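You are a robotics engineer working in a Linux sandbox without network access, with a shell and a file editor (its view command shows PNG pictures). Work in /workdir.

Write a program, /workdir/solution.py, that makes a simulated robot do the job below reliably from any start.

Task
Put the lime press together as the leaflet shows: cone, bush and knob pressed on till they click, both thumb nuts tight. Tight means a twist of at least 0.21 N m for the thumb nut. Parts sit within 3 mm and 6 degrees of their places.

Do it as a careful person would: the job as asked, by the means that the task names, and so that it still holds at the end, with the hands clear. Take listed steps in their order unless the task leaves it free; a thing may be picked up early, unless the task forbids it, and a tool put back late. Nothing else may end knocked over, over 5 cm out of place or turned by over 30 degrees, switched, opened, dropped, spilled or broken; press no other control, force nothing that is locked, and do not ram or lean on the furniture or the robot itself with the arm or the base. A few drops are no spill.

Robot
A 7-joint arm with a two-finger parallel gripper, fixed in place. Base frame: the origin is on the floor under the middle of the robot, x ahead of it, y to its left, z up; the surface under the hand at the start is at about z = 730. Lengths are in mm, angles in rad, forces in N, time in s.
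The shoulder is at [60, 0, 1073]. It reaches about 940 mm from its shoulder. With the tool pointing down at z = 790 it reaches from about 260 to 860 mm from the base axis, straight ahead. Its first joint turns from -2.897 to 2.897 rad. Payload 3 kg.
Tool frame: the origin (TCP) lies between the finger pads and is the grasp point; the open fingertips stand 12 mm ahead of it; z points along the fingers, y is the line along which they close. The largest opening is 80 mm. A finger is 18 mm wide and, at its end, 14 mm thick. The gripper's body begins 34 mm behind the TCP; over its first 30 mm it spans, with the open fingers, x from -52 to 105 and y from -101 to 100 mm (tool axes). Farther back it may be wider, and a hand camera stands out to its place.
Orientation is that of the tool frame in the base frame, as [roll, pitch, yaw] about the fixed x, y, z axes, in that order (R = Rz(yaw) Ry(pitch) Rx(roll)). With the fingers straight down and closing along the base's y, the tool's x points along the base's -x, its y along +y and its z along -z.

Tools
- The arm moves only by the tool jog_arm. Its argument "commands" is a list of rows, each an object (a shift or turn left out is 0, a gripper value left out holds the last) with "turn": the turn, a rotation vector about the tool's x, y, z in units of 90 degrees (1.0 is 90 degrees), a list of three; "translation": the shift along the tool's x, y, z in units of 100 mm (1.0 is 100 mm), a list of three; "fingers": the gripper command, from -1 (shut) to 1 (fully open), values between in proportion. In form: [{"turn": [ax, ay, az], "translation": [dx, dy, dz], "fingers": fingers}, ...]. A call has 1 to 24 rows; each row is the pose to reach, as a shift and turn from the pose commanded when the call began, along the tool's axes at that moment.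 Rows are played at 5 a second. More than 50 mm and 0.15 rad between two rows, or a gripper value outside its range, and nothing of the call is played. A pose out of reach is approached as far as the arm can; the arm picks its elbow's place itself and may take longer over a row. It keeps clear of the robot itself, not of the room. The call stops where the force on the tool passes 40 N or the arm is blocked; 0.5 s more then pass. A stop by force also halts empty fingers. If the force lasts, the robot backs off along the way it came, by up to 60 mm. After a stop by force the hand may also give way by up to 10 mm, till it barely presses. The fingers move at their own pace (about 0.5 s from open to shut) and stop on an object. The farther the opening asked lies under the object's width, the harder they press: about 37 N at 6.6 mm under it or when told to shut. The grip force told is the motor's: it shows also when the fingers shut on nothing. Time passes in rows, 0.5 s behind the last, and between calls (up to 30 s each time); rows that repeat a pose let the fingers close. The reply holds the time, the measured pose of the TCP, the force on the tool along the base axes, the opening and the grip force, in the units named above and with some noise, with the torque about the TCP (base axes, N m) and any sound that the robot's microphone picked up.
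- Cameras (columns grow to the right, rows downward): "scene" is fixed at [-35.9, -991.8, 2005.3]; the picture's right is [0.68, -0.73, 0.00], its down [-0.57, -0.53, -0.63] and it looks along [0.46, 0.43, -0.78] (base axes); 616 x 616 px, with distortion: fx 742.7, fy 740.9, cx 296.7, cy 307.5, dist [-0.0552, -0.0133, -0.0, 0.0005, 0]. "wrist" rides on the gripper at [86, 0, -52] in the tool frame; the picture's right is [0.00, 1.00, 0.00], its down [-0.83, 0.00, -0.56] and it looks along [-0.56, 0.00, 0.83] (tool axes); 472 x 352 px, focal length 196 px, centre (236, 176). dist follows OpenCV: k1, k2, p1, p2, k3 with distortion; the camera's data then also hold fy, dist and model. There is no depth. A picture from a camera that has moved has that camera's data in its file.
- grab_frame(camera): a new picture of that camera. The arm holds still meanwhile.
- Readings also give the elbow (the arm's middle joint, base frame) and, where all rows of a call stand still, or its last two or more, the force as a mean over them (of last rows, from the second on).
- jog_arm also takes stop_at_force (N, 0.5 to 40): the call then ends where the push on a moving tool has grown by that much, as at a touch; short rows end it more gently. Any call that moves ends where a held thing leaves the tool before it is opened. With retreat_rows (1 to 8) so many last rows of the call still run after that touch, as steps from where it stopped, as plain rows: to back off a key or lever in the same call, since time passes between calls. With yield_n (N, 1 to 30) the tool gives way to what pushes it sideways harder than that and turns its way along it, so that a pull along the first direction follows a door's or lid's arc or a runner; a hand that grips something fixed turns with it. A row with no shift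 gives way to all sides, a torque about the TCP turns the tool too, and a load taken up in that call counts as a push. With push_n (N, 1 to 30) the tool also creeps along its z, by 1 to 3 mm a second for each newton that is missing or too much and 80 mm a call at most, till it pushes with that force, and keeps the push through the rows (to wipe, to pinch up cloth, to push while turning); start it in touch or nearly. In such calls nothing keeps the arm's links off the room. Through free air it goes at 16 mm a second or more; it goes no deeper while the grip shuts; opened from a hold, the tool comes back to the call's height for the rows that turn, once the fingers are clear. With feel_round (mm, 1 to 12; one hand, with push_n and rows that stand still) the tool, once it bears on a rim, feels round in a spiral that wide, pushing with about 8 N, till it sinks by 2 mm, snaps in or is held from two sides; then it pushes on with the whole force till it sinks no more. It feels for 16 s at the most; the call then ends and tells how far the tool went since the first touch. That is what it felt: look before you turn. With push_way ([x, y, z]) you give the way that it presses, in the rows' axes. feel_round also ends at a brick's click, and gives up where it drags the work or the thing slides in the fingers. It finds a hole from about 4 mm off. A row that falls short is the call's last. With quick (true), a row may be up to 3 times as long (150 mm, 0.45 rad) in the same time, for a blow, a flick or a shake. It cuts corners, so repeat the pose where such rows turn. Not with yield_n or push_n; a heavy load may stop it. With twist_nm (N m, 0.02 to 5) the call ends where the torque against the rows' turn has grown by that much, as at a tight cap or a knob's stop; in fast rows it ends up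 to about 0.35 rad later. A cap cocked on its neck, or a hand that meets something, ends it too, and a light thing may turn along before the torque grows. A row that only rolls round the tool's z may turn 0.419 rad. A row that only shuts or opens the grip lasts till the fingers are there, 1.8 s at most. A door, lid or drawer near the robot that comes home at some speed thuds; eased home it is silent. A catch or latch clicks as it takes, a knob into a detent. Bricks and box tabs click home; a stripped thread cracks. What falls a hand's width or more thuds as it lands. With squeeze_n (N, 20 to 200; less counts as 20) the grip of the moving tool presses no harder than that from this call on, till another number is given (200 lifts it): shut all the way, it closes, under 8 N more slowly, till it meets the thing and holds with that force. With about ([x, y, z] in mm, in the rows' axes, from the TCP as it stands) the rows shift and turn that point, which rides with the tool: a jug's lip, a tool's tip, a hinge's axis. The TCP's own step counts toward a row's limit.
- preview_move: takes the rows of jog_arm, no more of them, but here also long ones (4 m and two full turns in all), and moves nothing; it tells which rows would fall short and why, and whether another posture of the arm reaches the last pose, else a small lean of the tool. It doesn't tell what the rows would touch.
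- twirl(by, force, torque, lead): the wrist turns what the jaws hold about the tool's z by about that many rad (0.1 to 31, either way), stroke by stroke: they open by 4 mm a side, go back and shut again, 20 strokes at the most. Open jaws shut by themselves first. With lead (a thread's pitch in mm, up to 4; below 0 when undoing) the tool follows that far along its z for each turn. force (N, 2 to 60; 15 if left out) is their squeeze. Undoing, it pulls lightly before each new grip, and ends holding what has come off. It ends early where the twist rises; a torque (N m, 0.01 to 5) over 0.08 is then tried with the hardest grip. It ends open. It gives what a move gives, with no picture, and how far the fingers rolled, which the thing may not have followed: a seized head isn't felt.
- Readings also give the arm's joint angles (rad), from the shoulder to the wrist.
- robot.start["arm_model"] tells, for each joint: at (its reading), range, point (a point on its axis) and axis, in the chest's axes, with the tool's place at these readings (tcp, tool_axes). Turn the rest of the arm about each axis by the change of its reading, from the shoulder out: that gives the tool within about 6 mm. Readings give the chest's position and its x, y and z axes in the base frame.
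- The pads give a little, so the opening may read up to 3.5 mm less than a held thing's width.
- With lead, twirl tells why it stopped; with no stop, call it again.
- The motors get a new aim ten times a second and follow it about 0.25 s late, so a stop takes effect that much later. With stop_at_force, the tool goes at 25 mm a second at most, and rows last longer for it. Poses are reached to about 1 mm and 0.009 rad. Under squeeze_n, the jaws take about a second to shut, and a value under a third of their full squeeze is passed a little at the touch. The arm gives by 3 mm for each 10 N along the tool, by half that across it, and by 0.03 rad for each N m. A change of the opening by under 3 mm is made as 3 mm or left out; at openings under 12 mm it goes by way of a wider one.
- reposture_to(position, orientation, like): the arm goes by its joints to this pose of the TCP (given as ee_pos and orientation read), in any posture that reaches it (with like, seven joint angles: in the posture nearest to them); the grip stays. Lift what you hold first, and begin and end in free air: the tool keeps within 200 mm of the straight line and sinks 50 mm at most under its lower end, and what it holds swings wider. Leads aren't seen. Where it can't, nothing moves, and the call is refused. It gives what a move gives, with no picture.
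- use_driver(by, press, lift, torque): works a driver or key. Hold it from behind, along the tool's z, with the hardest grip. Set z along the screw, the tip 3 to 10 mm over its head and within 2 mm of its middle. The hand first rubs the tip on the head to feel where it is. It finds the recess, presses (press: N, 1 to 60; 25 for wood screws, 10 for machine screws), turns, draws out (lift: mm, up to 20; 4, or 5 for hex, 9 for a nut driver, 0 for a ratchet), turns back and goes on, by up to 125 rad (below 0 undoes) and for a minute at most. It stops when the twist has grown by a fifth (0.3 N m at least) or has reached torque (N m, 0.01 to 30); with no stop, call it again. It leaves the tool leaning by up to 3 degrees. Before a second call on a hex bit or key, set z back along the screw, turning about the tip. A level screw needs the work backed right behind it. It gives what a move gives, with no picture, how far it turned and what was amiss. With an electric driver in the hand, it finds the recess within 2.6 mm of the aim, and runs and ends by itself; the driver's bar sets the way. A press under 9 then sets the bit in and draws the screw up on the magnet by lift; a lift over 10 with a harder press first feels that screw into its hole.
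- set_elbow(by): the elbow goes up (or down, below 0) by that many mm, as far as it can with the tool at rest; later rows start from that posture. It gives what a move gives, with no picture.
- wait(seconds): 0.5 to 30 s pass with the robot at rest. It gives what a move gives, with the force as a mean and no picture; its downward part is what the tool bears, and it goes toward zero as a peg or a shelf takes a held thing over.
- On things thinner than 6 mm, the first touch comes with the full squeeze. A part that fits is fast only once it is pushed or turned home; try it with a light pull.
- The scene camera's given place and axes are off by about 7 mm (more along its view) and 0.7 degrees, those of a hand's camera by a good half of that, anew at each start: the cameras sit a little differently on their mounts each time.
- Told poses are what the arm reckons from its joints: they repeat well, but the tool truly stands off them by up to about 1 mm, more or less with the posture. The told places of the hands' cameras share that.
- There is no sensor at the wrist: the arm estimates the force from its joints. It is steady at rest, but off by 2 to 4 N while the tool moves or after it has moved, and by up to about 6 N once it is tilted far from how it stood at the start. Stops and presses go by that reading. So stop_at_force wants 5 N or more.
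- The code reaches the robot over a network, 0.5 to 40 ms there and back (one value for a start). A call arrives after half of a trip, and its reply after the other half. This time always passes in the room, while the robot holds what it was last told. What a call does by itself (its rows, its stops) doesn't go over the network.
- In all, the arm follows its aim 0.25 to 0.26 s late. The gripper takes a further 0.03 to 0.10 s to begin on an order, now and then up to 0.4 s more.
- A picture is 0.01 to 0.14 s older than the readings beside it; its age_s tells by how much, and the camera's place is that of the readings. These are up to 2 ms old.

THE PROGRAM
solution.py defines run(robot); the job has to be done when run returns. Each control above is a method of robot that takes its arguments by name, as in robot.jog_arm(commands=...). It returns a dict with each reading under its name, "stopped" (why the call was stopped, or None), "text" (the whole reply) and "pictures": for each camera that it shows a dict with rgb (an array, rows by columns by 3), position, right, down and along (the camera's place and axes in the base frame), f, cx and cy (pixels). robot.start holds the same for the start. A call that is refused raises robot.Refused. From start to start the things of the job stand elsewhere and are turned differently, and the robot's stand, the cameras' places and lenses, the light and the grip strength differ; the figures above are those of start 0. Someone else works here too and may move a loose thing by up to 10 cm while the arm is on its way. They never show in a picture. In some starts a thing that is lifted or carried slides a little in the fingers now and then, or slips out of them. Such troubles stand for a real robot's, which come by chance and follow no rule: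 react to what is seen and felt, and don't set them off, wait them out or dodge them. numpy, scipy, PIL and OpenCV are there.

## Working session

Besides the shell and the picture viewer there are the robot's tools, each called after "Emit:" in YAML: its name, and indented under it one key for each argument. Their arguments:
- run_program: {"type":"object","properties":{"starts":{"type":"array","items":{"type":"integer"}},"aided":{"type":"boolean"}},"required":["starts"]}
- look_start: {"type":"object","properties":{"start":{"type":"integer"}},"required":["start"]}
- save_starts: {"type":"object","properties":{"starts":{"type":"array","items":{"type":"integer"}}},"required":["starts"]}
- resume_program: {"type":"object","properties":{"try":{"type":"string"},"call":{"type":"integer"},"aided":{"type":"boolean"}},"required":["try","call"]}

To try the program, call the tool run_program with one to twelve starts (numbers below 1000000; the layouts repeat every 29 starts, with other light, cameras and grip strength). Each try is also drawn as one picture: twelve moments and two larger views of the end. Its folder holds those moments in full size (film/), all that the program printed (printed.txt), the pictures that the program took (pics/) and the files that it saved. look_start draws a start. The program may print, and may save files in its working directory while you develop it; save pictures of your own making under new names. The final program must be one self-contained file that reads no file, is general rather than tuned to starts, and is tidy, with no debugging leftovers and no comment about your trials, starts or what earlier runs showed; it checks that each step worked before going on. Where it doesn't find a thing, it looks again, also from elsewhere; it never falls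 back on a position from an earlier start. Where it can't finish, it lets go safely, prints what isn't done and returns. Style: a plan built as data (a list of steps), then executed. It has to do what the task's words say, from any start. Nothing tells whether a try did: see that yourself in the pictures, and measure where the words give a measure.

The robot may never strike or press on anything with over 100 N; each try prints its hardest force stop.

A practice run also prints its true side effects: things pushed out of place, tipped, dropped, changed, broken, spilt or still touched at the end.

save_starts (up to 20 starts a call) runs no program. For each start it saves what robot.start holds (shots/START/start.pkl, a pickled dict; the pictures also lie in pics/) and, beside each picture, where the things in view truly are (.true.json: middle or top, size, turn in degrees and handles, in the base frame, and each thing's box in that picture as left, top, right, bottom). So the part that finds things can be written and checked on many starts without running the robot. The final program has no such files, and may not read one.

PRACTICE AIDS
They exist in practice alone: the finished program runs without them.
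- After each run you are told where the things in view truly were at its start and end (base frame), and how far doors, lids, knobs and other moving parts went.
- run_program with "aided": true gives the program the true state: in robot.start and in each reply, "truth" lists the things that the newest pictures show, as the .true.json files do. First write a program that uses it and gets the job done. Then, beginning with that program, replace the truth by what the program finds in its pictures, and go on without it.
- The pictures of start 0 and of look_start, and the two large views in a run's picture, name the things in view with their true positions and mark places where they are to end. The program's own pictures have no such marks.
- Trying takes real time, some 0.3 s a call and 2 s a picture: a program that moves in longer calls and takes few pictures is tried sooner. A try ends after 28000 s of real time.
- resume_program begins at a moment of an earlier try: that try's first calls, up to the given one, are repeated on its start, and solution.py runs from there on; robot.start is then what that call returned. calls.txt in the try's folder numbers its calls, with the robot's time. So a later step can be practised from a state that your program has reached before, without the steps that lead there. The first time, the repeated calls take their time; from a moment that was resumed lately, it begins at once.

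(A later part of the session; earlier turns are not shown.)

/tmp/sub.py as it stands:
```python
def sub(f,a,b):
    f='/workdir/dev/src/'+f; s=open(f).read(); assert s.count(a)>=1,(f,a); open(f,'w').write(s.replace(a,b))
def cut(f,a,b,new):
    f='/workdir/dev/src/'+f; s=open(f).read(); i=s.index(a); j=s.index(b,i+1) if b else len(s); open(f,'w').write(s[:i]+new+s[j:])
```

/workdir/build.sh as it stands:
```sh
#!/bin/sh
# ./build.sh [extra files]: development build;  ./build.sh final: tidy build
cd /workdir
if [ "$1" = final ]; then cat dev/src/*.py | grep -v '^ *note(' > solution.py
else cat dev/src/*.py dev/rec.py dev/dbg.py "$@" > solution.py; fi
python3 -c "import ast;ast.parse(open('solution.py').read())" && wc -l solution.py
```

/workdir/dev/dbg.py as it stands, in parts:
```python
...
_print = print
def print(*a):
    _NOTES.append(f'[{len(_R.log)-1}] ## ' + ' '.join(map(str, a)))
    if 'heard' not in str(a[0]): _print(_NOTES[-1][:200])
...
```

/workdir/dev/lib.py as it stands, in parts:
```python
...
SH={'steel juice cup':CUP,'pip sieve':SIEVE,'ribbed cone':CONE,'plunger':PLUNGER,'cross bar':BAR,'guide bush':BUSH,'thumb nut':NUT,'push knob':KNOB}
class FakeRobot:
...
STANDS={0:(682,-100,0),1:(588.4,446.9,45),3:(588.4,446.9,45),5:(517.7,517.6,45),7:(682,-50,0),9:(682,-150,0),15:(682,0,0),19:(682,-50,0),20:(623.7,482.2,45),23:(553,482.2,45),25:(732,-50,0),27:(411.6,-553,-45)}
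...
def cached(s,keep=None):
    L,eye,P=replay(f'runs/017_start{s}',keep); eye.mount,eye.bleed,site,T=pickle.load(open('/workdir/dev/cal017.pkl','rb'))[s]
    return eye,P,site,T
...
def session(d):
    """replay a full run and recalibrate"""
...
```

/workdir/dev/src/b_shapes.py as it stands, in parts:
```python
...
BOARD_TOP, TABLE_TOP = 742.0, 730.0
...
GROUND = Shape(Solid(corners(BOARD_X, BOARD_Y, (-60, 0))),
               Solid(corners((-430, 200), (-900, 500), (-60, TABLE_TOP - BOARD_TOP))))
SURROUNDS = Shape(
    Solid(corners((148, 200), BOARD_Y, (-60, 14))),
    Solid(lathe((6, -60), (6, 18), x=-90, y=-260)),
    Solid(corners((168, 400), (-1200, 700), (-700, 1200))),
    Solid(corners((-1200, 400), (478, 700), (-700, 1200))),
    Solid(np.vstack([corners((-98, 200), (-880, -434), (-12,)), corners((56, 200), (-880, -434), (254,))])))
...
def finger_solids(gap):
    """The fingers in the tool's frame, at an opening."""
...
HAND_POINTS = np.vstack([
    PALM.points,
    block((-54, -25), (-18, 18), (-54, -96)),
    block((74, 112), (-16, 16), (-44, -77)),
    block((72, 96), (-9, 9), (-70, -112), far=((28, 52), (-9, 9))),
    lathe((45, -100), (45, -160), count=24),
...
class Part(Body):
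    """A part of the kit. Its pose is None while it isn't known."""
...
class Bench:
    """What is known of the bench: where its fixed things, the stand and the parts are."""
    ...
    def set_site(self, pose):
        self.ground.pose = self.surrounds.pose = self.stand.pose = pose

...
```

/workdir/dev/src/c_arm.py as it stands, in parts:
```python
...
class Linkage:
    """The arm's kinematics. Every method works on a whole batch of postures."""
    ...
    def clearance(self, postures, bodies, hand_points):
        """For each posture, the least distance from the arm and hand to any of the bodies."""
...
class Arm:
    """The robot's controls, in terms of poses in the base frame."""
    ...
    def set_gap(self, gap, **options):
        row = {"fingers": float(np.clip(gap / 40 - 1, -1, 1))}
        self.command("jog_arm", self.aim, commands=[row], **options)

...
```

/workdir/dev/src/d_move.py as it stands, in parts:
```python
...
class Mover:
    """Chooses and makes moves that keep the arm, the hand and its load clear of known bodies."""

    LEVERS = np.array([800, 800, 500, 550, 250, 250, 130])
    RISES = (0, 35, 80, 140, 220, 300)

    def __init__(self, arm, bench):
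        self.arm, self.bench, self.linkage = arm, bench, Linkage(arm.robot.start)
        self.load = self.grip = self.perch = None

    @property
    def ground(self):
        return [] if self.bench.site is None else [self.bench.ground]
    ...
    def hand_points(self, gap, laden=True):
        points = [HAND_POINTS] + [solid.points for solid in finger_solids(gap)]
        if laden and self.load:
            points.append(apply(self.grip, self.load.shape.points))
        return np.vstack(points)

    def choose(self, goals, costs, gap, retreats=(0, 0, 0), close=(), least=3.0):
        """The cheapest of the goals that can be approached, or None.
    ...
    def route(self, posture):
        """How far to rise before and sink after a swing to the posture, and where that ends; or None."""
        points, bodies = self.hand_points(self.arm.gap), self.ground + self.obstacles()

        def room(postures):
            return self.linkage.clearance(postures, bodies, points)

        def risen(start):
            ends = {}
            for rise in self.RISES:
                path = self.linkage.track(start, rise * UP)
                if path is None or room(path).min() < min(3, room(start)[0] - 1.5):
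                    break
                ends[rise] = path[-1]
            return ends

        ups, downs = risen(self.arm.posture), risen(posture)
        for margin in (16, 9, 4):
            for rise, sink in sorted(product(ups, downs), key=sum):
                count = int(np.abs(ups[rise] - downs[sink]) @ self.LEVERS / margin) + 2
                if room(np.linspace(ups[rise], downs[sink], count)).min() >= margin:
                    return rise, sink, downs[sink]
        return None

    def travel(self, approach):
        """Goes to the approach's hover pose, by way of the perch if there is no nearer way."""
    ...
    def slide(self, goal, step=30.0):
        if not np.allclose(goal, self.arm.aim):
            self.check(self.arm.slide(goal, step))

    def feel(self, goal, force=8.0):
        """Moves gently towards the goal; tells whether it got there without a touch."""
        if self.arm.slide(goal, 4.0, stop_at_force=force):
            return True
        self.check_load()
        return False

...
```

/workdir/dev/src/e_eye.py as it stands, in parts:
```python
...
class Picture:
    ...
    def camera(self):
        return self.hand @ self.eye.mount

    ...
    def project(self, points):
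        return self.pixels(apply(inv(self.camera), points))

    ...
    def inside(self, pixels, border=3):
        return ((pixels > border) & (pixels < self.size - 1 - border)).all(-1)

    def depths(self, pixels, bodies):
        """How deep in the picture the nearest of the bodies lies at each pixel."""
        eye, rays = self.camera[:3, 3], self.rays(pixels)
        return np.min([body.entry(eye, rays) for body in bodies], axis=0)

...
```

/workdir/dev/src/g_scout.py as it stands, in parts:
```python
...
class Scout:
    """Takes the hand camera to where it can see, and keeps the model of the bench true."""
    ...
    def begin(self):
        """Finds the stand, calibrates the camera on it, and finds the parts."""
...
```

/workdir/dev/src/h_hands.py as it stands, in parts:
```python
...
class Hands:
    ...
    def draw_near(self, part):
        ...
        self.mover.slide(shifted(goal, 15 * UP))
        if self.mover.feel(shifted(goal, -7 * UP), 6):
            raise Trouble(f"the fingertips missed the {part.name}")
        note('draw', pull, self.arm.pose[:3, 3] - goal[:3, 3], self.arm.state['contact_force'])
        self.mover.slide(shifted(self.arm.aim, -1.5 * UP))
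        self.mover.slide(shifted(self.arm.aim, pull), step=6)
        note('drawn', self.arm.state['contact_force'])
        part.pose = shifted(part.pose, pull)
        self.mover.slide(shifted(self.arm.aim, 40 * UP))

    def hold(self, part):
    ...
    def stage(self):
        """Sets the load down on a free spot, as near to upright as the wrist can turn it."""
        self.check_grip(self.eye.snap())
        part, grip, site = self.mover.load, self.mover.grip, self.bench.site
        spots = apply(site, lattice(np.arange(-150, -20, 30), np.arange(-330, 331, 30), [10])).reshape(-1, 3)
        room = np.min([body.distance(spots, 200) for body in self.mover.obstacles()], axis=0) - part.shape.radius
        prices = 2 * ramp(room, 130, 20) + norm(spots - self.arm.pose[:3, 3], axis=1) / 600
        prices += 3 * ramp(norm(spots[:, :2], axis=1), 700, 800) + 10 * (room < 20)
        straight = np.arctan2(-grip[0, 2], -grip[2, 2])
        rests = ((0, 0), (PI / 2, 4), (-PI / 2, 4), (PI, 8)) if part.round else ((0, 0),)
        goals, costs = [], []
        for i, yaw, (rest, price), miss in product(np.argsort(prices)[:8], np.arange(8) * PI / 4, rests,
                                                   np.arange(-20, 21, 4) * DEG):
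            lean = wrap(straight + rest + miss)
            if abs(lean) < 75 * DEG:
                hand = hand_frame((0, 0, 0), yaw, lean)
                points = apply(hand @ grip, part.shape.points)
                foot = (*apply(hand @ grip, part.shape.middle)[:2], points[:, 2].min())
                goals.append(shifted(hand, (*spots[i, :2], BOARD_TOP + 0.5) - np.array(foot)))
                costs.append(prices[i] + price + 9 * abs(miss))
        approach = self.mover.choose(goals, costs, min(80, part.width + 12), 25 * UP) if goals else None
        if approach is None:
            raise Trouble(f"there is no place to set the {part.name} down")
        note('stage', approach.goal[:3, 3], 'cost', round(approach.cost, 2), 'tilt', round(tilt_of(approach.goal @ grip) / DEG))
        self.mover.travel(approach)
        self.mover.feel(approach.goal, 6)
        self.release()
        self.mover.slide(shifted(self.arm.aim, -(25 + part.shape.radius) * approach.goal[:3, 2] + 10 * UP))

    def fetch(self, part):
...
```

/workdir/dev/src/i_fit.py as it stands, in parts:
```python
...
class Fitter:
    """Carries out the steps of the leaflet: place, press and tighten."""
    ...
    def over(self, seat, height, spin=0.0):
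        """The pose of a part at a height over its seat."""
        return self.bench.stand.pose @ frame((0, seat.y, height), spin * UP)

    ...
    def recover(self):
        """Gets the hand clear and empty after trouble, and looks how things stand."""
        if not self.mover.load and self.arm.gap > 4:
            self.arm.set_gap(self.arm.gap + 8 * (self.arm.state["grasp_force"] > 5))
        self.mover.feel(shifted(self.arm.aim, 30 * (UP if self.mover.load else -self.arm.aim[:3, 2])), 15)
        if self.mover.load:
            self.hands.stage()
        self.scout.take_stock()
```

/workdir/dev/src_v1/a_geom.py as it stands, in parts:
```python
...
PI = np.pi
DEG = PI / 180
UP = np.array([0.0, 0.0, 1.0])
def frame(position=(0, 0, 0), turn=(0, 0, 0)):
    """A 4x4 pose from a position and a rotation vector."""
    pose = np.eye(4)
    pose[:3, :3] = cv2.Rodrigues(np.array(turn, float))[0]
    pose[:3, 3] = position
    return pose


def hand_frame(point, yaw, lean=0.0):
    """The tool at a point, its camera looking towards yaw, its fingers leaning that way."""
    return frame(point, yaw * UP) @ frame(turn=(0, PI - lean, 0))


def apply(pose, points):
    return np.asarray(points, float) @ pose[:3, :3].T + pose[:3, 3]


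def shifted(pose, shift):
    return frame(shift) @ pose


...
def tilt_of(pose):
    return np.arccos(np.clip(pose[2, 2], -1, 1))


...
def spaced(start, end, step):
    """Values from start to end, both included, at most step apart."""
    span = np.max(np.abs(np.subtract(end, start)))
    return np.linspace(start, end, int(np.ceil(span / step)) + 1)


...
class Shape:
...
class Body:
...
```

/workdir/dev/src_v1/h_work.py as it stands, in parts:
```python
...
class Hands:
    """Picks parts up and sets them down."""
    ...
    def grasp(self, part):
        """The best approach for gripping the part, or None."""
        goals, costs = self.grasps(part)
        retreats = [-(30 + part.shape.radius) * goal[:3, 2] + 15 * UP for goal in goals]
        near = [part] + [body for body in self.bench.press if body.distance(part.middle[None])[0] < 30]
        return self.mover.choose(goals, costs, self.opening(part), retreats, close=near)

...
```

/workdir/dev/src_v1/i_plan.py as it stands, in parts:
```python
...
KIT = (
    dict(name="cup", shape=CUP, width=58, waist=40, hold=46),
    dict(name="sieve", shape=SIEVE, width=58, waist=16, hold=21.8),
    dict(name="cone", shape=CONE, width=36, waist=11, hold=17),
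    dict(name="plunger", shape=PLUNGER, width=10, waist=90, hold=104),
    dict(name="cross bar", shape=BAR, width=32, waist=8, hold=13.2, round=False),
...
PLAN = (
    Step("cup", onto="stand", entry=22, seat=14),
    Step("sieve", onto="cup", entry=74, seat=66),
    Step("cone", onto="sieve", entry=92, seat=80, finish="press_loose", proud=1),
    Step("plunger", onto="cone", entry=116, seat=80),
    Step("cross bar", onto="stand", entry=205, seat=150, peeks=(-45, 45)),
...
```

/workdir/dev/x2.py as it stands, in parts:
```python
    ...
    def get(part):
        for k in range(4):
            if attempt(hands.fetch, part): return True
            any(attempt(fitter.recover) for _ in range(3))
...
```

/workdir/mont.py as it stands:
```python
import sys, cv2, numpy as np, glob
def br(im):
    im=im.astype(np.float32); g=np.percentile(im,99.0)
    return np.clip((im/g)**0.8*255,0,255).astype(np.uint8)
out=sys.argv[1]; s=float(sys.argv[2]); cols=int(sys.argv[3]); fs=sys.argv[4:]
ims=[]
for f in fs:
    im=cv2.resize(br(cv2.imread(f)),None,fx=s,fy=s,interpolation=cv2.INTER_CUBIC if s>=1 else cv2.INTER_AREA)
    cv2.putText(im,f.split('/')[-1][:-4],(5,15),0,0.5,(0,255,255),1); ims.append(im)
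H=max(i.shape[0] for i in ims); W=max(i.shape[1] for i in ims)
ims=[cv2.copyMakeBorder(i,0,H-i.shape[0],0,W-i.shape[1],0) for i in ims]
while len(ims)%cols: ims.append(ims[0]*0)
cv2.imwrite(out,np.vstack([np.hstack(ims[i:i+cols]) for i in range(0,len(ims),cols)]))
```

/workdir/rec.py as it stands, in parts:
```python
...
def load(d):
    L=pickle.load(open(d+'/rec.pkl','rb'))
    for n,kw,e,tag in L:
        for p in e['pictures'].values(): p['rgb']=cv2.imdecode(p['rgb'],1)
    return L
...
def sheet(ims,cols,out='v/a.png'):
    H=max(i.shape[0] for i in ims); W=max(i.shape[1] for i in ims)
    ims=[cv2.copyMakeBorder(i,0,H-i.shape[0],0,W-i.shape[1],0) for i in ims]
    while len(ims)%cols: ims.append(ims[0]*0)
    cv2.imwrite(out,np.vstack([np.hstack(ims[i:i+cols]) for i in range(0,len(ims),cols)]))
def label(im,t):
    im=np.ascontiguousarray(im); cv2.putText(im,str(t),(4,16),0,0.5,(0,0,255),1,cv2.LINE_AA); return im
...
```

Emit:
run_program:
  starts: [4,6]
  aided: true

```text
start 4: the program ran to its end; ended at 1073 s after 279 calls; force stops 0; side effects: none; picture: runs/024_start4/film.png
truly, at the start (base frame, mm): steel juice cup middle [509.0, 570.0, 772.0], turned -79.0 degrees; plunger middle [388.0, 752.0, 804.0], turned 135.0 degrees; cross bar middle [755.0, 314.0, 748.0], turned 158.0 degrees; ribbed cone middle [411.0, 344.0, 760.0], turned -55.0 degrees; guide bush middle [713.0, 120.0, 752.0], turned 8.0 degrees; thumb nut middle [703.0, 239.0, 750.0], turned 45.0 degrees; thumb nut middle [847.0, 224.0, 750.0], turned 133.0 degrees; push knob middle [583.0, 213.0, 757.0], turned -99.0 degrees
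truly, at the end (base frame, mm): steel juice cup middle [334.0, 490.0, 772.0], turned -155.0 degrees; pip sieve middle [295.0, 637.0, 754.0], turned -69.0 degrees; plunger middle [388.0, 752.0, 804.0], turned 135.0 degrees; cross bar middle [755.0, 314.0, 748.0], turned 158.0 degrees; ribbed cone middle [411.0, 344.0, 760.0], turned -55.0 degrees; guide bush middle [713.0, 120.0, 752.0], turned 8.0 degrees; thumb nut middle [703.0, 239.0, 750.0], turned 45.0 degrees; thumb nut middle [847.0, 224.0, 750.0], turned 133.0 degrees; push knob middle [583.0, 213.0, 757.0], turned -99.0 degrees
for the arm
[211] ## Trouble: there is no free way for the arm
[213] ## Trouble: there is no free way for the arm
[213] ## Trouble: there is no free way for the arm
[215] ## Trouble: there is no free way for the arm
[217] ## Trouble: there is no free way for the arm
[219] ## Trouble: there is no free way for the arm
[219] ## Trouble: there is no free way for the arm
[221] ## Trouble: there is no free way for the arm
[223] ## Trouble: there is no free way for the arm
[225] ## Trouble: there is no free way for the arm
[225] ## Trouble: there is no free way for the arm
[227] ## Trouble: there is no free way for the arm
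[229] ## Trouble: there is no free way for the arm
[231] ## Trouble: there is no free way for the arm
[231] ## Trouble: there is no free way for the arm
[233] ## Trouble: there is no free way for the arm
[235] ## Trouble: there is no free way for the arm
[237] ## Trouble: there is no free way for the arm
[237] ## Trouble: there is no free way for the arm
[239] ## Trouble: there is no free way for the arm
[241] ## Trouble: there is no free way for the arm
[243] ## Trouble: there is no free way for the arm
[243] ## Trouble: there is no free way for the arm
[245] ## Trouble: there is no free way for the arm
[247] ## Trouble: there is no free way for the arm
[249] ## Trouble: there is no free way for the arm
[249] ## Trouble: there is no free way for the arm
[251] ## Trouble: there is no free way for the arm
[253] ## Trouble: there is no free way for the arm
[255] ## Trouble: there is no free way for the arm
[255] ## Trouble: there is no free way for the arm
[257] ## Trouble: there is no free way for the arm
[259] ## Trouble: there is no free way for the arm
[261] ## Trouble: there is no free way for the arm
[261] ## Trouble: there is no free way for the arm
[263] ## Trouble: there is no free way for the arm
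[265] ## Trouble: there is no free way for the arm
[267] ## Trouble: there is no free way for the arm
[267] ## Trouble: there is no free way for the arm
[269] ## Trouble: there is no free way for the arm
[271] ## Trouble: there is no free way for the arm
[273] ## Trouble: there is no free way for the arm
[273] ## Trouble: there is no free way for the arm
[275] ## Trouble: there is no free way for the arm
[277] ## Trouble: there is no free way for the arm
[279] ## Trouble: there is no free way for the arm
['cup:FAIL 65', 'sieve:NOFETCH', 'cone:NOFETCH', 'plunger:NOFETCH', 'cross bar:NOFETCH', 'bush:NOFETCH', 'thumb nut:NOFETCH', 'knob:NOFETCH']

start 6: the program ran to its end; ended at 901 s after 543 calls; force stops 0; side effects: none; picture: runs/024_start6/film.png
truly, at the start (base frame, mm): steel juice cup middle [802.0, -98.0, 772.0], turned 66.0 degrees; pip sieve middle [523.0, 193.0, 754.0], turned 116.0 degrees; plunger middle [754.0, 177.0, 804.0], turned 135.0 degrees; cross bar middle [706.0, -379.0, 748.0], turned -93.0 degrees; ribbed cone middle [523.0, -38.0, 760.0], turned -112.0 degrees; guide bush middle [597.0, -239.0, 752.0], turned 98.0 degrees; thumb nut middle [527.0, -320.0, 750.0], turned 17.0 degrees; thumb nut middle [690.0, -257.0, 750.0], turned 147.0 degrees; push knob middle [502.0, -210.0, 757.0], turned -155.0 degrees
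truly, at the end (base frame, mm): steel juice cup middle [802.0, -98.0, 772.0], turned 66.0 degrees; pip sieve middle [562.0, 191.0, 754.0], turned 66.0 degrees; plunger middle [650.0, 245.0, 804.0], turned -162.0 degrees; cross bar middle [562.0, -380.0, 748.0], turned 0.0 degrees; ribbed cone middle [532.0, 39.0, 760.0], turned -126.0 degrees; guide bush middle [532.0, -80.0, 752.0], turned 165.0 degrees; thumb nut middle [527.0, -320.0, 750.0], turned 17.0 degrees; thumb nut middle [658.0, -230.0, 750.0], turned 90.0 degrees; push knob middle [533.0, -200.0, 757.0], turned 68.0 degrees; white board middle [662.0, -50.0, 742.0], turned -90.0 degrees; press stand middle [682.0, -50.0, 829.0], turned -90.0 degrees
[39] ## Trouble: the fingertips missed the cup
[60] ## Trouble: the fingertips missed the cup
[81] ## Trouble: the fingertips missed the cup
[102] ## Trouble: the fingertips missed the cup
[237] ##   [237] STOPPED reposture_to: the held thing left the tool; the commanded pose is now the measured one F=[1.5, 0.0, -1.0] p=[650.9, 278.7, 870.5]
[237] ## Trouble: the plunger slipped out of the fingers
[350] ##   [350] STOPPED reposture_to: the held thing left the tool; the commanded pose is now the measured one F=[2.6, -0.7, -0.5] p=[584.3, -165.2, 830.8]
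[350] ## Trouble: the bush slipped out of the fingers
[498] ##   [498] STOPPED reposture_to: the held thing left the tool; the commanded pose is now the measured one F=[1.1, 1.0, 0.4] p=[540.7, -188.6, 820.8]
[498] ## Trouble: the knob slipped out of the fingers
['cup:NOFETCH', 'sieve:ok 22', 'cone:ok 23', 'plunger:ok 23', 'cross bar:ok 44', 'bush:ok 84', 'thumb nut:ok 23', 'knob:ok 68']
```

```bash
cd /workdir; cat dev/dbg.py | tail -14; cut -c1-170 runs/024_start4/notes.txt | sed -n 10,42p; echo; cut -c1-170 runs/024_start6/notes.txt | sed -n '11,16p;50,200p' | grep -v -e ' gap ' -e ' stock '
```

```text
    return str(a)
def note(*a): _NOTES.append(f'[{len(_R.log)-1}] ' + ' '.join(_fmt(x) for x in a))
_print = print
def print(*a):
    _NOTES.append(f'[{len(_R.log)-1}] ## ' + ' '.join(map(str, a)))
    if 'heard' not in str(a[0]): _print(_NOTES[-1][:200])
_run = run
def run(robot):
    global _R
    _R = _Rec(robot); t0 = _tm.process_time()
    try: _run(_R)
    except Exception: _NOTES.append(_tb.format_exc()); raise
    finally:
        _R.save(); _NOTES.append(f'cpu {_tm.process_time()-t0:.0f} pics {_R.npic} calls {len(_R.log)}'); open('notes.txt', 'w').write('\n'.join(_NOTES) + '\n')
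[27] find thumb nut 0.64 [702.2 239.5 750.7] t0 (true [703.0, 239.0, 750.0] t0)
[27] ===== cup
[34] inspect cup 0.82 [508.2 570.1 772. ] t0 (true [509.0, 570.0, 772.0] t0)
[37] hover 0.81 [-0.28 -0.14  0.  ] cost 0.1 lean 0
[40] gap 57.6
[46] ##   [46] heard thud in jog_arm
[56] stock 0.73 0.73 [-0.1  -0.14]
[56] find cup 0.31 [326.9 818.3 766.2] t117 (true [447.0, 602.0, 771.0] t90)
[60] inspect cup 0.23 [324.7 842.1 759.5] t180 (true [447.0, 602.0, 771.0] t90)
[60] find cup 0.23 [291.  637.4 775.4] t180 (true [447.0, 602.0, 771.0] t90)
[68] find cup 0.43 [445.7 603.1 771.3] t0 (true [447.0, 602.0, 771.0] t90)
[72] inspect cup 0.62 [445.7 602.2 771.8] t90 (true [447.0, 602.0, 771.0] t90)
[75] hover 0.79 [ 0.   -1.47 -0.36] cost 5.12 lean 14
[78] gap 57.2
[81] stage [330.41 489.83 783.88] cost 1.9 tilt 4
[87] ## Trouble: there is no free way for the arm
[89] ## Trouble: there is no free way for the arm
[91] ## Trouble: there is no free way for the arm
[93] ## Trouble: there is no free way for the arm
[93] ## Trouble: there is no free way for the arm
[95] ## Trouble: there is no free way for the arm
[97] ## Trouble: there is no free way for the arm
[99] ## Trouble: there is no free way for the arm
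[99] ## Trouble: there is no free way for the arm
[101] ## Trouble: there is no free way for the arm
[103] ## Trouble: there is no free way for the arm
[105] ## Trouble: there is no free way for the arm
[105] ## Trouble: there is no free way for the arm
[107] ## Trouble: there is no free way for the arm
[109] ## Trouble: there is no free way for the arm
[111] ## Trouble: there is no free way for the arm
[111] ===== sieve
[111] ## Trouble: there is no free way for the arm

[27] ===== cup
[32] inspect cup 0.85 [802.2 -97.3 771.9] t0 (true [802.0, -98.0, 772.0] t0)
[36] hover 0.8 [-0.04 -0.35  0.  ] cost 1.47 lean 20
[39] ## Trouble: the fingertips missed the cup
[53] inspect cup 0.86 [802.4 -97.2 771.5] t0 (true [802.0, -98.0, 772.0] t0)
[197] ===== plunger
[201] inspect plunger 0.82 [753.9 177.9 804.4] t0 (true [754.0, 177.0, 804.0] t0)
[204] hover 0.84 [-0.46  0.01  0.  ] cost 0.03 lean 0
[212] ##   [212] heard thud in jog_arm
[222] find plunger 0.73 [644.2 211.4 805.7] t0 (true [644.0, 211.0, 804.0] t0)
[226] inspect plunger 0.79 [644.5 212.2 803.9] t0 (true [644.0, 211.0, 804.0] t0)
[229] hover 0.67 [0.01 0.08 0.  ] cost 0.01 lean 0
[236] stage [651.76 281.19 845.09] cost 2.33 tilt 0
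[237] ##   [237] STOPPED reposture_to: the held thing left the tool; the commanded pose is now the measured one F=[1.5, 0.0, -1.0] p=[650.9, 278.7, 870.5]
[237] ## Trouble: the plunger slipped out of the fingers
[246] find plunger 0.78 [650.5 246.3 804.1] t0 (true [650.0, 245.0, 804.0] t0)
[246] ===== cross bar
[250] inspect cross bar 0.85 [ 706.5 -378.6  748.3] t0 (true [706.0, -379.0, 748.0] t0)
[253] hover 0.8 [-0.33  0.38  0.  ] cost 0.14 lean 0
[258] grip [0.56 0.54 0.61 0.61] [-0.62  0.   13.41  0.17] [-1.87  0.23 13.1   0.19]
[272] find cross bar 0.87 [ 619.8 -380.1  747.7] t0 (true [619.0, -380.0, 748.0] t0)
[276] inspect cross bar 0.84 [ 619.7 -379.2  748.2] t0 (true [619.0, -380.0, 748.0] t0)
[281] hover 0.66 [ 0.18 -0.08  0.  ] cost 2.72 lean 21
[288] stage [ 561.68 -379.73  762.77] cost 12.75 tilt 4
[297] inspect cross bar 0.88 [ 563.1 -380.3  748.8] t0 (true [563.0, -381.0, 748.0] t0)
[300] hover 0.88 [0.44 0.12 0.  ] cost 0.13 lean 0
[307] stage [ 562.38 -379.73  755.96] cost 12.05 tilt 0
[311] ===== bush
[315] inspect bush 0.92 [ 597.3 -238.3  752.9] t0 (true [597.0, -239.0, 752.0] t0)
[318] hover 0.92 [-0.09 -0.04  0.  ] cost 0.07 lean 0
[325] ##   [325] heard thud in jog_arm
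[335] find bush 0.76 [ 577.4 -201.1  752.1] t180 (true [577.0, -202.0, 752.0] t180)
[339] inspect bush 0.67 [ 577.3 -201.2  753.3] t180 (true [577.0, -202.0, 752.0] t180)
[342] hover 0.8 [ 0.41 -0.82  0.  ] cost 14.63 lean 28
[348] stage [528.6  -82.94 759.82] cost 6.55 tilt 98
[350] ##   [350] STOPPED reposture_to: the held thing left the tool; the commanded pose is now the measured one F=[2.6, -0.7, -0.5] p=[584.3, -165.2, 830.8]
[350] ## Trouble: the bush slipped out of the fingers
[359] find bush 0.82 [ 585.  -174.2  752.4] t180 (true [584.0, -174.0, 752.0] t180)
[363] inspect bush 0.76 [ 584.8 -173.7  752.9] t180 (true [584.0, -174.0, 752.0] t180)
[366] hover 0.85 [-0.77  0.04  0.  ] cost 14.67 lean 28
[372] stage [529.19 -82.62 760.59] cost 6.46 tilt 98
[381] inspect bush 0.75 [520.6 -79.6 754.8] t61 (true [520.0, -80.0, 754.0] t62)
[385] hover 0.98 [ 0.04  0.8  -0.82] cost 2.42 lean 35
[391] grip [0.55 0.52 0.58 0.58] [10.51  0.19 20.92 26.57] [ 8.56  0.01 23.57 28.95]
[391] stage [535.13 -82.23 767.27] cost 1.09 tilt 0
[401] inspect bush 0.93 [534.5 -80.7 752.7] t0 (true [534.0, -81.0, 752.0] t0)
[404] hover 0.93 [0.24 0.11 0.  ] cost 0.08 lean 0
[410] stage [533.05 -79.14 764.93] cost 1.03 tilt 0
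[414] ===== thumb nut
[418] inspect thumb nut 0.78 [ 690.4 -256.4  751.1] t0 (true [690.0, -257.0, 750.0] t0)
[418] review cross bar 0.23
[421] hover 0.6 [-0.14 -0.06  0.  ] cost 0.22 lean 0
[428] ##   [428] heard thud in jog_arm
[438] find thumb nut 0.74 [ 628.4 -266.1  749.8] t0 (true [628.0, -266.0, 750.0] t0)
[443] inspect thumb nut 0.76 [ 628.5 -265.8  750.5] t0 (true [628.0, -266.0, 750.0] t0)
[446] hover 0.75 [-0.04  0.35  0.  ] cost 0.07 lean 0
[452] stage [ 654.36 -227.96  755.45] cost 1.71 tilt 4
[456] ===== knob
[460] inspect knob 0.77 [ 502.2 -209.4  757.2] t0 (true [502.0, -210.0, 757.0] t0)
[463] hover 0.78 [ 0.17 -0.4   0.  ] cost 0.08 lean 0
[470] ##   [470] heard thud in jog_arm
[480] find knob 0.82 [ 587.9 -144.8  758. ] t180 (true [588.0, -145.0, 757.0] t180)
[486] inspect knob 0.57 [ 588.1 -144.3  758.1] t180 (true [588.0, -145.0, 757.0] t180)
[490] hover 0.96 [-0.6  -1.12  0.  ] cost 13.81 lean 56
[496] stage [ 532.35 -200.    766.92] cost 5.06 tilt 90
[498] ##   [498] STOPPED reposture_to: the held thing left the tool; the commanded pose is now the measured one F=[1.1, 1.0, 0.4] p=[540.7, -188.6, 820.8]
[498] ## Trouble: the knob slipped out of the fingers
[507] find knob 0.7 [ 517.4 -176.1  759.3] t60 (true [517.0, -176.0, 759.0] t60)
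[511] inspect knob 0.71 [ 517.4 -175.5  759.5] t61 (true [517.0, -176.0, 759.0] t60)
[514] hover 0.8 [ 0.43  0.42 -0.12] cost 2.85 lean 35
[520] stage [ 532.74 -199.99  763.46] cost 0.98 tilt 0
[530] inspect knob 0.75 [ 532.8 -200.6  757. ] t0 (true [532.0, -201.0, 757.0] t0)
[533] hover 0.85 [0.21 0.29 0.  ] cost 0.08 lean 0
[539] stage [ 533.36 -199.14  761.91] cost 0.9 tilt 0
cpu 211 pics 159 calls 544
```

```bash
cd /workdir; python3 - <<'E'
s=open('dev/dbg.py').read()
s=s.replace("    if 'heard' not in str(a[0]): _print(_NOTES[-1][:200])","    if not any(w in str(a[0]) for w in ('heard', 'STOPPED', 'Not done')) and len([n for n in _NOTES if '## Trouble' in n]) < 7: _print(_NOTES[-1][:110])")
open('dev/dbg.py','w').write(s)
E
cat >> dev/lib.py <<'E'
def note(*a): pass
import json
def layout(s):
    """offline world of a layout from its truth"""
    start=pickle.load(open(f'/workdir/shots/{s}/start.pkl','rb')); T={}
    for f in glob.glob(f'/workdir/shots/{s}/pics/*.true.json'):
        d=json.load(open(f))
        for t in (d if isinstance(d,list) else d.get('things') or list(d.values())[0]): T[(t['name'],tuple(t['centre']))]=t
    return start,list(T.values())
E
cat > /tmp/t11.py <<'E'
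exec(open('/workdir/dev/lib.py').read())
L=load('runs/024_start4'); lk=Linkage(L[0][2]); print(lk.range.T)
for i in range(80,92):
    e=L[i][2]; print(i,L[i][0],e.get('ee_pos'),e.get('orientation'),e.get('joint angles'),e.get('stopped'))
print([t['name'] for t in layout(4)[1]]); 
E
python3 /tmp/t11.py; cat tab.py | head -20
```

```text
[[-2.86 -1.73 -2.86  0.1  -2.86 -0.58 -3.65]
 [ 2.86  1.73  2.86  3.04  2.86  3.12  2.08]]
80 jog_arm [448.7, 611.0, 800.0] [3.138, 0.246, 1.295] [1.011, 1.07, 0.017, 1.052, -0.089, 1.257, -3.379] None
81 grab_frame None None None None
82 jog_arm [449.1, 610.4, 879.9] [3.138, 0.248, 1.295] [0.998, 0.944, 0.038, 1.068, -0.101, 1.368, -3.379] None
83 reposture_to [330.7, 489.8, 1029.6] [-3.129, -1.253, -0.012] [2.051, 0.14, -0.716, 2.29, -1.452, 1.117, -0.796] None
84 jog_arm [330.4, 489.9, 808.2] [3.131, -1.257, 0.009] [1.923, 0.745, -0.59, 2.147, -1.41, 0.878, -0.4] None
85 jog_arm [330.4, 489.8, 784.0] [3.131, -1.255, 0.01] [1.922, 0.817, -0.585, 2.112, -1.395, 0.857, -0.37] None
86 jog_arm [330.4, 489.9, 784.1] [3.131, -1.255, 0.01] [1.922, 0.817, -0.585, 2.112, -1.395, 0.857, -0.37] None
87 jog_arm [266.3, 489.4, 814.4] [3.128, -1.255, 0.012] [2.012, 0.686, -0.534, 2.194, -1.314, 0.972, -0.419] None
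88 jog_arm [266.7, 489.5, 814.3] [3.129, -1.255, 0.011] [2.012, 0.686, -0.534, 2.192, -1.314, 0.974, -0.419] None
89 jog_arm [238.3, 489.6, 824.1] [3.131, -1.255, 0.011] [2.047, 0.644, -0.506, 2.21, -1.272, 1.026, -0.436] None
90 jog_arm [238.6, 489.6, 824.1] [3.129, -1.255, 0.011] [2.046, 0.646, -0.506, 2.21, -1.272, 1.026, -0.436] None
91 jog_arm [220.5, 483.7, 832.6] [3.107, -1.265, 0.014] [2.091, 0.621, -0.503, 2.225, -1.22, 1.072, -0.457] None
['steel juice cup', 'plunger', 'cross bar', 'ribbed cone', 'guide bush', 'thumb nut', 'thumb nut', 'push knob']
import pickle, json, sys, glob, os
import numpy as np
for i in sorted(int(d) for d in os.listdir('shots')):
    s=pickle.load(open(f'shots/{i}/start.pkl','rb'))
    sc=s['pictures']['scene']; w=s['pictures']['wrist']
    print('==',i,'ee',s['ee_pos'],s['orientation'],'chest',s['chest position'],'scene',sc['position'],sc['f'],sc['rgb'].shape,'wrist',w['f'],w['rgb'].shape, 'dist' in w)
    th={}
    for c in ('scene','wrist'):
        for t in json.load(open(f'shots/{i}/pics/000_{c}.true.json'))['things']:
            th[(t['name'],tuple(t['centre']))]=t
    for k in sorted(th):
        t=th[k]; print('   ',t['name'],t['centre'],t['size'],t['yaw'],t['tilt'],t['foot_top_z'],{a:b for a,b in t.items() if a not in('name','centre','size','yaw','tilt','foot_top_z','box')} or '')
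```

```bash
cd /workdir; cat > /tmp/t11.py <<'E'
exec(open('/workdir/dev/lib.py').read())
L,eye,pic,site=session('runs/024_start4'); lk=Linkage(L[0][2]); print(site[:3,3])
hand=np.vstack([HAND_POINTS]+[s.points for s in finger_solids(70)])
for i in (83,84,85,87,89,91,279):
    q=np.array(L[i][2]['joint angles']); out=[]
    for s in SURROUNDS.solids+GROUND.solids: out.append(lk.clearance([q],[Body(Shape(s),site)],hand)[0])
    links=lk.links(q)[0]; print(i,np.round(out),'elbow',apply(inv(site),L[i][2]['elbow']),'wrist',apply(inv(site)@links[4],lk.points[5]))
print(apply(inv(site),lk.shoulder))
E
python3 /tmp/t11.py; python3 mont.py v/a.png 0.7 2 runs/024_start4/film/*11* runs/024_start4/film/*03* 2>&1 | tail -1; ls runs/024_start4/film
```

```text
[587.46 447.59 742.  ]
83 [60. 60. 60. 47. 60. 60. 60.] elbow [-606.61  141.35  635.1 ] wrist [-321.9   293.06  410.02]
84 [60. 60. 60. 47. 60. 31. 43.] elbow [-536.36  277.66  517.1 ] wrist [-296.95  309.52  207.13]
85 [60. 60. 60. 47. 60.  7. 19.] elbow [-530.76  289.18  497.1 ] wrist [-294.78  311.57  184.21]
87 [60. 60. 60.  3. 60. 37. 49.] elbow [-563.93  282.79  531.  ] wrist [-343.78  353.25  212.65]
89 [ 60.  60.  60. -18.  60.  52.  60.] elbow [-576.09  280.83  539.9 ] wrist [-364.45  372.93  222.42]
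91 [ 60.  60.  60. -31.  60.  60.  60.] elbow [-587.27  280.7   545.9 ] wrist [-381.43  385.64  228.18]
279 [ 60.  60.  60. -32.  60.  60.  60.] elbow [-644.06  166.29  635.  ] wrist [-594.33  424.    342.84]
[-689.51   57.41  330.9 ]
00_0s.png
01_26s.png
02_72s.png
03_96s.png
04_202s.png
05_261s.png
06_347s.png
07_452s.png
08_582s.png
09_759s.png
10_905s.png
11_1073s.png
```

```bash
cd /workdir; cat > /tmp/e4.py <<'E'
exec(open('/workdir/dev/sub.py').read())
sub('d_move.py','''            ends = {}
            for rise in self.RISES:''','''            ends = {0: start}
            for rise in self.RISES:''')
sub('d_move.py','RISES = (0, 35, 80, 140, 220, 300)','RISES = (30, 60, 90, 120, 160, 220, 300)')
sub('d_move.py','''        for margin in (16, 9, 4):
''','''        hemmed = min(room(list(ends.values())).max() for ends in (ups, downs))
        for margin in (16, 9, 4) if hemmed > 5 else (hemmed - 1.5,):
''')
sub('d_move.py','int(np.abs(ups[rise] - downs[sink]) @ self.LEVERS / margin) + 2','int(np.abs(ups[rise] - downs[sink]) @ self.LEVERS / max(margin, 6)) + 2')
sub('d_move.py','sorted(product(ups, downs), key=sum)','sorted(product(ups, downs), key=norm)')
sub('h_hands.py','''        self.mover.slide(shifted(self.arm.aim, -(25 + part.shape.radius) * approach.goal[:3, 2] + 10 * UP))
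''','''        self.mover.slide(shifted(self.arm.aim, 40 * UP))
''')
sub('h_hands.py','min(80, part.width + 12), 25 * UP) if goals','min(80, part.width + 12), 25 * UP, least=8) if goals')
sub('i_fit.py','''        self.mover.feel(shifted(self.arm.aim, 30 * (UP if self.mover.load else -self.arm.aim[:3, 2])), 15)
''','''        if self.arm.aim[2, 3] < BOARD_TOP + 260:
            self.mover.feel(shifted(self.arm.aim, 30 * UP), 15)
''')
E
python3 /tmp/e4.py
cat > /tmp/t12.py <<'E'
exec(open('/workdir/dev/lib.py').read())
for s in range(29):
    st,T=layout(s); print(s,[(t['name'][:7],t['centre'][:2],t['yaw']) for t in T if t['name'] in('press stand','white board')],len([t for t in T if t['name'] in SH]),st['chest position'], np.round(st['pictures']['scene']['position']))
E
python3 /tmp/t12.py
```

```text
0 [] 9 [0.0, -0.0, 1073.1] [ -36. -992. 2005.]
1 [('press s', [588.0, 447.0], -45.0), ('white b', [574.0, 433.0], -45.0)] 9 [-0.0, 0.0, 1073.1] [  56. -495. 1461.]
2 [('press s', [732.0, 50.0], -90.0), ('white b', [712.0, 50.0], -90.0)] 9 [0.1, 0.2, 1073.0] [  50. -830. 1499.]
3 [('press s', [588.0, 447.0], -45.0), ('white b', [574.0, 433.0], -45.0)] 9 [-0.1, -0.1, 1073.1] [ 684. -621. 2108.]
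4 [] 8 [-0.1, -0.1, 1072.9] [ 669. -822. 1948.]
5 [] 9 [0.0, -0.1, 1073.2] [ 400. -642. 1460.]
6 [] 9 [-0.1, 0.0, 1073.0] [ 213. -849. 1712.]
7 [] 9 [0.1, -0.0, 1073.1] [  36. -722. 1774.]
8 [] 8 [-0.0, -0.1, 1073.1] [ 642. -922. 1769.]
9 [] 9 [0.0, 0.1, 1073.1] [   94. -1046.  1620.]
10 [('press s', [682.0, -50.0], -90.0), ('white b', [662.0, -50.0], -90.0)] 9 [-0.0, 0.1, 1072.8] [  55. -647. 1297.]
11 [] 9 [0.0, -0.1, 1073.0] [ 223. -495. 1456.]
12 [('press s', [682.0, -100.0], -90.0), ('white b', [662.0, -100.0], -90.0)] 9 [0.2, -0.1, 1073.0] [ 400. -644. 1296.]
13 [('press s', [682.0, 0.0], -90.0), ('white b', [662.0, 0.0], -90.0)] 9 [0.2, -0.0, 1073.0] [  81. -861. 1590.]
14 [('press s', [553.0, 482.0], -45.0), ('white b', [539.0, 468.0], -45.0)] 9 [0.0, -0.0, 1073.1] [ 710. -569. 1597.]
15 [('press s', [682.0, 0.0], -90.0), ('white b', [662.0, 0.0], -90.0)] 9 [-0.0, 0.1, 1073.0] [ -95.  366. 1421.]
16 [] 8 [0.0, -0.1, 1072.9] [ 645. -755. 1946.]
17 [('press s', [682.0, -50.0], -90.0), ('white b', [662.0, -50.0], -90.0)] 9 [-0.1, 0.1, 1073.0] [ 157. -812. 1694.]
18 [] 8 [0.2, -0.1, 1073.2] [ 568. -336. 1748.]
19 [('press s', [682.0, -50.0], -90.0), ('white b', [662.0, -50.0], -90.0)] 9 [0.1, -0.2, 1073.0] [  28. -969. 1581.]
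20 [] 9 [-0.0, -0.0, 1072.9] [ 799. -611. 1580.]
21 [('press s', [682.0, 50.0], -90.0), ('white b', [662.0, 50.0], -90.0)] 9 [-0.0, -0.1, 1073.1] [-175. -888. 1183.]
22 [] 9 [-0.1, -0.0, 1073.2] [ -136. -1008.  1230.]
23 [] 9 [0.1, 0.1, 1073.1] [ 646. -824. 1170.]
24 [('press s', [682.0, -50.0], -90.0), ('white b', [662.0, -50.0], -90.0)] 9 [0.0, 0.0, 1073.2] [  35. -917. 1561.]
25 [('press s', [732.0, -50.0], -90.0), ('white b', [712.0, -50.0], -90.0)] 9 [-0.0, -0.0, 1073.1] [ -94. -916. 1449.]
26 [('press s', [682.0, 0.0], -90.0), ('white b', [662.0, 0.0], -90.0)] 9 [0.0, -0.2, 1072.9] [ -57. -959. 1356.]
27 [('press s', [412.0, -553.0], -135.0), ('white b', [397.0, -539.0], -135.0)] 9 [0.0, 0.1, 1073.1] [  52. -648. 1454.]
28 [('press s', [732.0, 50.0], -90.0), ('white b', [712.0, 50.0], -90.0)] 9 [-0.2, -0.0, 1072.9] [  60. -850. 1573.]
```

```bash
cd /workdir; cat >> dev/lib.py <<'E'
STANDS.update({4:(588.4,446.9,45),6:(682,-50,0)})
def world(s):
    st,T=layout(s); x=[t for t in T if t['name']=='press stand']
    if x: x,y,a=*x[0]['centre'][:2],x[0]['yaw']+90
    elif s in STANDS: x,y,a=STANDS[s]
    else: return None
    bench=Bench([Part(pose=None,**e) for e in KIT]); bench.set_site(frame((x,y,742),a*DEG*UP)); mover=Mover(Arm(FakeRobot(st)),bench)
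    for t in T:
        if t['name'] in SH:
            p=next(p for p in bench.parts if p.shape is SH[t['name']] and p.pose is None)
            p.pose=frame(t['centre'],t['yaw']*DEG*UP)@frame(turn=(t['tilt']*DEG,0,0))@frame(-p.shape.middle)
    return Fitter(Hands(Scout(mover)))
E
cat > /tmp/t13.py <<'E'
exec(open('/workdir/dev/lib.py').read())
for s in range(29):
    f=world(s)
    if f is None: continue
    out=f'{s}:'; t0=time.time()
    for act,seat in PLAN:
        if act!='place': continue
        loose=[p for p in f.bench.parts if p.name==seat.part and not p.seat and p.pose is not None]
        if not loose: continue
        p=min(loose,key=lambda p:norm(p.middle-f.over(seat,0)[:3,3])); a=f.hands.grasp(p)
        if a is None or a.cost>0.8: out+=f'  {p.name} {apply(inv(f.bench.site),p.middle).round()[:2]} t{tilt_of(p.pose)/DEG:.0f} '+('NONE' if a is None else f'c{a.cost:.1f} l{(PI-tilt_of(a.goal))/DEG:.0f}')
        p.seat=seat; p.pose=f.over(seat,seat.height,PI/2)
    print(out)
E
python3 /tmp/t13.py
```

```text
0:  cup [108. 201.] t0 c0.9 l0  cross bar [  41. -209.] t0 c0.9 l0  bush [-254.  -71.] t180 c15.5 l21  thumb nut [   0. -406.] t0 c3.5 l28
1:  thumb nut [  46. -363.] t0 c2.6 l21
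2:  cup [112. 330.] t0 c2.4 l28  cross bar [  67. -331.] t0 NONE  thumb nut [ 128. -122.] t0 NONE
3:  cup [ 86. 387.] t0 c3.0 l28  cross bar [  70. -169.] t0 c3.2 l28  thumb nut [  69. -358.] t0 c2.9 l42
4:  plunger [ 74. 357.] t0 c2.1 l7  thumb nut [  25. -340.] t0 c2.6 l14
5:  plunger [112. 302.] t0 c2.3 l28  cross bar [ 119. -122.] t0 NONE
6:  cup [120. -48.] t0 NONE
7:  cross bar [  70. -240.] t0 NONE  bush [-218.  -39.] t90 c4.3 l21
9:  cup [121.   0.] t0 c3.9 l14  plunger [123. 321.] t0 c2.3 l21  cross bar [  26. -117.] t0 NONE  bush [-250. -101.] t180 c15.5 l21  thumb nut [  67. -376.] t0 c3.7 l42
10:  bush [ -65. -409.] t0 c2.6 l28
12:  cross bar [   3. -346.] t0 NONE  thumb nut [ 121. -133.] t0 NONE
13:
14:  plunger [103. 176.] t0 c2.1 l7  thumb nut [  59. -119.] t0 c2.9 l35
15:  cross bar [  92. -261.] t0 NONE  thumb nut [-211.  153.] t48 c1.3 l48
17:  plunger [124. 108.] t0 c2.3 l28
19:  cup [ 75. 386.] t0 c2.3 l21  thumb nut [-212.   13.] t44 c3.9 l0  thumb nut [ 124. -312.] t0 c2.9 l21  knob [ -59. -408.] t0 c2.7 l49
20:  cup [ 66. 378.] t0 c2.4 l28  plunger [ 35. 263.] t0 c2.1 l7  cross bar [  70. -240.] t0 NONE
21:  cross bar [  21. -399.] t0 NONE
23:  cup [109. 377.] t0 NONE  knob [-282.  -81.] t180 c13.9 l56
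24:  cup [116. 175.] t0 c2.3 l21  cross bar [ -25. -152.] t0 c3.0 l28
25:  cross bar [  36. -326.] t0 NONE  bush [-219. -126.] t90 c4.2 l21  thumb nut [ 117. -145.] t0 c4.3 l56  thumb nut [-212.  -41.] t36 c2.4 l7
26:  plunger [122. 281.] t0 c2.3 l21  thumb nut [ 134. -176.] t0 NONE
27:  cup [112. 161.] t0 c2.3 l14
28:  plunger [122. 334.] t0 c2.3 l28  thumb nut [  43. -118.] t0 c2.7 l28  knob [ -56. -400.] t0 c2.6 l49
```

```bash
cd /workdir; sed -i "s/p.pose=frame(t\['centre'\],t\['yaw'\]\*DEG\*UP)@/p.pose=frame(t['centre'],(t['yaw']+90*(p.shape is BAR))*DEG*UP)@/" dev/lib.py; cat > dev/x3.py <<'E'

def _run(robot):
    mover = Mover(Arm(robot), Bench([Part(pose=None, **entry) for entry in KIT]))
    scout = Scout(mover); scout.begin(); arm = mover.arm; site = mover.bench.site
    _print('site', site[:3, 3])
    def touch(name, p, yaw, lean, d, gap=0):
        d = np.array(d, float); ap = mover.choose([site @ hand_frame(p, yaw * DEG, lean * DEG)], 0, gap)
        if ap is None: _print(name, 'no approach'); return
        mover.travel(ap); arm.set_gap(gap); start = arm.aim
        free = arm.slide(shifted(arm.aim, site[:3, :3] @ d), 2.0, stop_at_force=5)
        pts = apply(inv(site) @ arm.pose, mover.hand_points(gap)); u = d / norm(d); k = (pts @ u).argmax()
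        links = mover.linkage.links(arm.posture)[0]
        balls = max(apply(inv(site) @ links[l], q) @ u + r for l, q, r in mover.linkage.balls)
        _print(name, 'free' if free else 'touch', 'hand', pts[k].round(1), 'tool pt', mover.hand_points(gap)[k].round(), 'balls', round(balls), arm.state['contact_force'])
        arm.slide(start)
    touch('tips wall', (130, 100, 230), 0, 50, (60, 0, 0))
    touch('tips wall low', (135, 130, 70), 180, -50, (0, 0, 0.1)) if 0 else None
    touch('box wall', (100, 130, 230), 180, 0, (45, 0, 0))
    touch('camera wall', (40, 130, 230), 0, 0, (45, 0, 0))
    touch('palm wall', (50, 130, 230), 90, 0, (45, 0, 0), 60)
    touch('palm wall2', (50, 130, 230), -90, 0, (45, 0, 0), 60)
    touch('palm left', (-150, 360, 230), 0, 0, (0, 45, 0), 60)
    touch('camera left', (-150, 350, 230), 90, 0, (0, 45, 0), 60)
    touch('box left', (-150, 405, 230), -90, 0, (0, 45, 0), 60)
E
./build.sh dev/x3.py
```

```text
1602 solution.py
```

Emit:
run_program:
  starts: [13]

```text
start 13: the program ran to its end; ended at 123 s after 54 calls; force stops 1, the hardest at 40 N; side effects: none; picture: runs/025_start13/film.png
truly, at the start (base frame, mm): steel juice cup middle [698.0, 226.0, 772.0], turned 148.0 degrees; pip sieve middle [488.0, 30.0, 754.0], turned -144.0 degrees; plunger middle [682.0, 360.0, 804.0], turned 157.0 degrees; cross bar middle [723.0, -197.0, 748.0], turned -32.0 degrees; ribbed cone middle [615.0, 254.0, 760.0], turned -25.0 degrees; guide bush middle [544.0, -124.0, 752.0], turned 105.0 degrees; thumb nut middle [620.0, 119.0, 750.0], turned -54.0 degrees; thumb nut middle [704.0, -348.0, 750.0], turned -168.0 degrees; push knob middle [567.0, -315.0, 757.0], turned -115.0 degrees; press stand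 middle [682.0, 0.0, 829.0], turned -90.0 degrees; white board middle [662.0, 0.0, 742.0], turned -90.0 degrees
truly, at the end (base frame, mm): steel juice cup middle [698.0, 226.0, 772.0], turned 148.0 degrees; pip sieve middle [488.0, 30.0, 754.0], turned -144.0 degrees; plunger middle [682.0, 360.0, 804.0], turned 157.0 degrees; cross bar middle [723.0, -197.0, 748.0], turned -32.0 degrees; ribbed cone middle [615.0, 254.0, 760.0], turned -25.0 degrees; guide bush middle [544.0, -124.0, 752.0], turned 105.0 degrees; thumb nut middle [620.0, 119.0, 750.0], turned -54.0 degrees; thumb nut middle [704.0, -348.0, 750.0], turned -168.0 degrees; push knob middle [567.0, -315.0, 757.0], turned -115.0 degrees; press stand middle [682.0, 0.0, 829.0], turned -90.0 degrees; white board middle [662.0, 0.0, 742.0], turned -90.0 degrees
site [681.41  -0.04 742.  ]
tips wall touch hand [178.3  85.8 229.2] tool pt [ -9. -14.  12.] balls 59 [-2.5, 2.1, -0.5]
box wall no approach
camera wall free hand [139.3 111.8 284.3] tool pt [-54. -18. -54.] balls 139 [-1.7, 0.4, -0.3]
palm wall touch hand [183.2 102.3 381.8] tool pt [  28. -105. -152.] balls 132 [-0.5, 2.1, 2.0]
palm wall2 touch hand [177.5  98.1 330.9] tool pt [ -32.  103. -100.] balls 128 [0.2, 1.9, 0.7]
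palm left touch hand [-181.5  498.8  330.9] tool pt [  32.  103. -100.] balls 458 [-0.4, -0.4, 1.8]
camera left free hand [-168.3  449.1  326. ] tool pt [-54.  18. -96.] balls 458 [0.8, -0.6, 0.9]
box left no approach
```

```bash
cd /workdir
cat > /tmp/t14.py <<'E'
exec(open('/workdir/dev/lib.py').read())
ims=[]
for s,tgt in ((25,(150,-140,0)),(27,(150,161,0)),(20,(150,400,0)),(9,(150,-400,0)),(5,(150,300,0)),(23,(150,400,0))):
    eye,P,site,T=cached(s); pt=apply(site,tgt)
    c=[p for p in P if p.inside(p.project(pt),40) and apply(inv(p.camera),pt)[2]>50 and np.isinf(p.depths(p.project(pt)[None],p.blinds))[0]]
    p=min(c,key=lambda p:norm(p.camera[:3,3]-pt)); sc=2.5
    im=cv2.resize(np.clip(p.colour[:,:,::-1]*215,0,255).astype(np.uint8),None,fx=sc,fy=sc,interpolation=cv2.INTER_CUBIC)
    for a,b,col in (((148,-430,0),(148,430,0),(255,0,255)),((148,-430,14),(148,430,14),(0,0,255)),((160,-430,14),(160,430,14),(255,0,0)),((177.5,-600,-12),(177.5,498,-12),(0,200,0)),((-300,498,-12),(177.5,498,-12),(0,200,0)),((177.5,498,-12),(177.5,498,300),(0,200,0))):
        pts=apply(site,spaced(np.array(a,float),np.array(b,float),12)); pts=pts[apply(inv(p.camera),pts)[:,2]>20]
        for q in (p.project(pts)+.5)*sc-.5: cv2.circle(im,tuple(np.clip(q,-1e4,1e4).round().astype(int)),1,col,-1)
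    ims.append(label(cv2.getRectSubPix(im,(560,420),tuple(map(float,np.clip(p.project(pt)*sc,(280,210),(900,670))))),s))
sheet(ims,3)
E
python3 /tmp/t14.py
```

```text
(no output)
```

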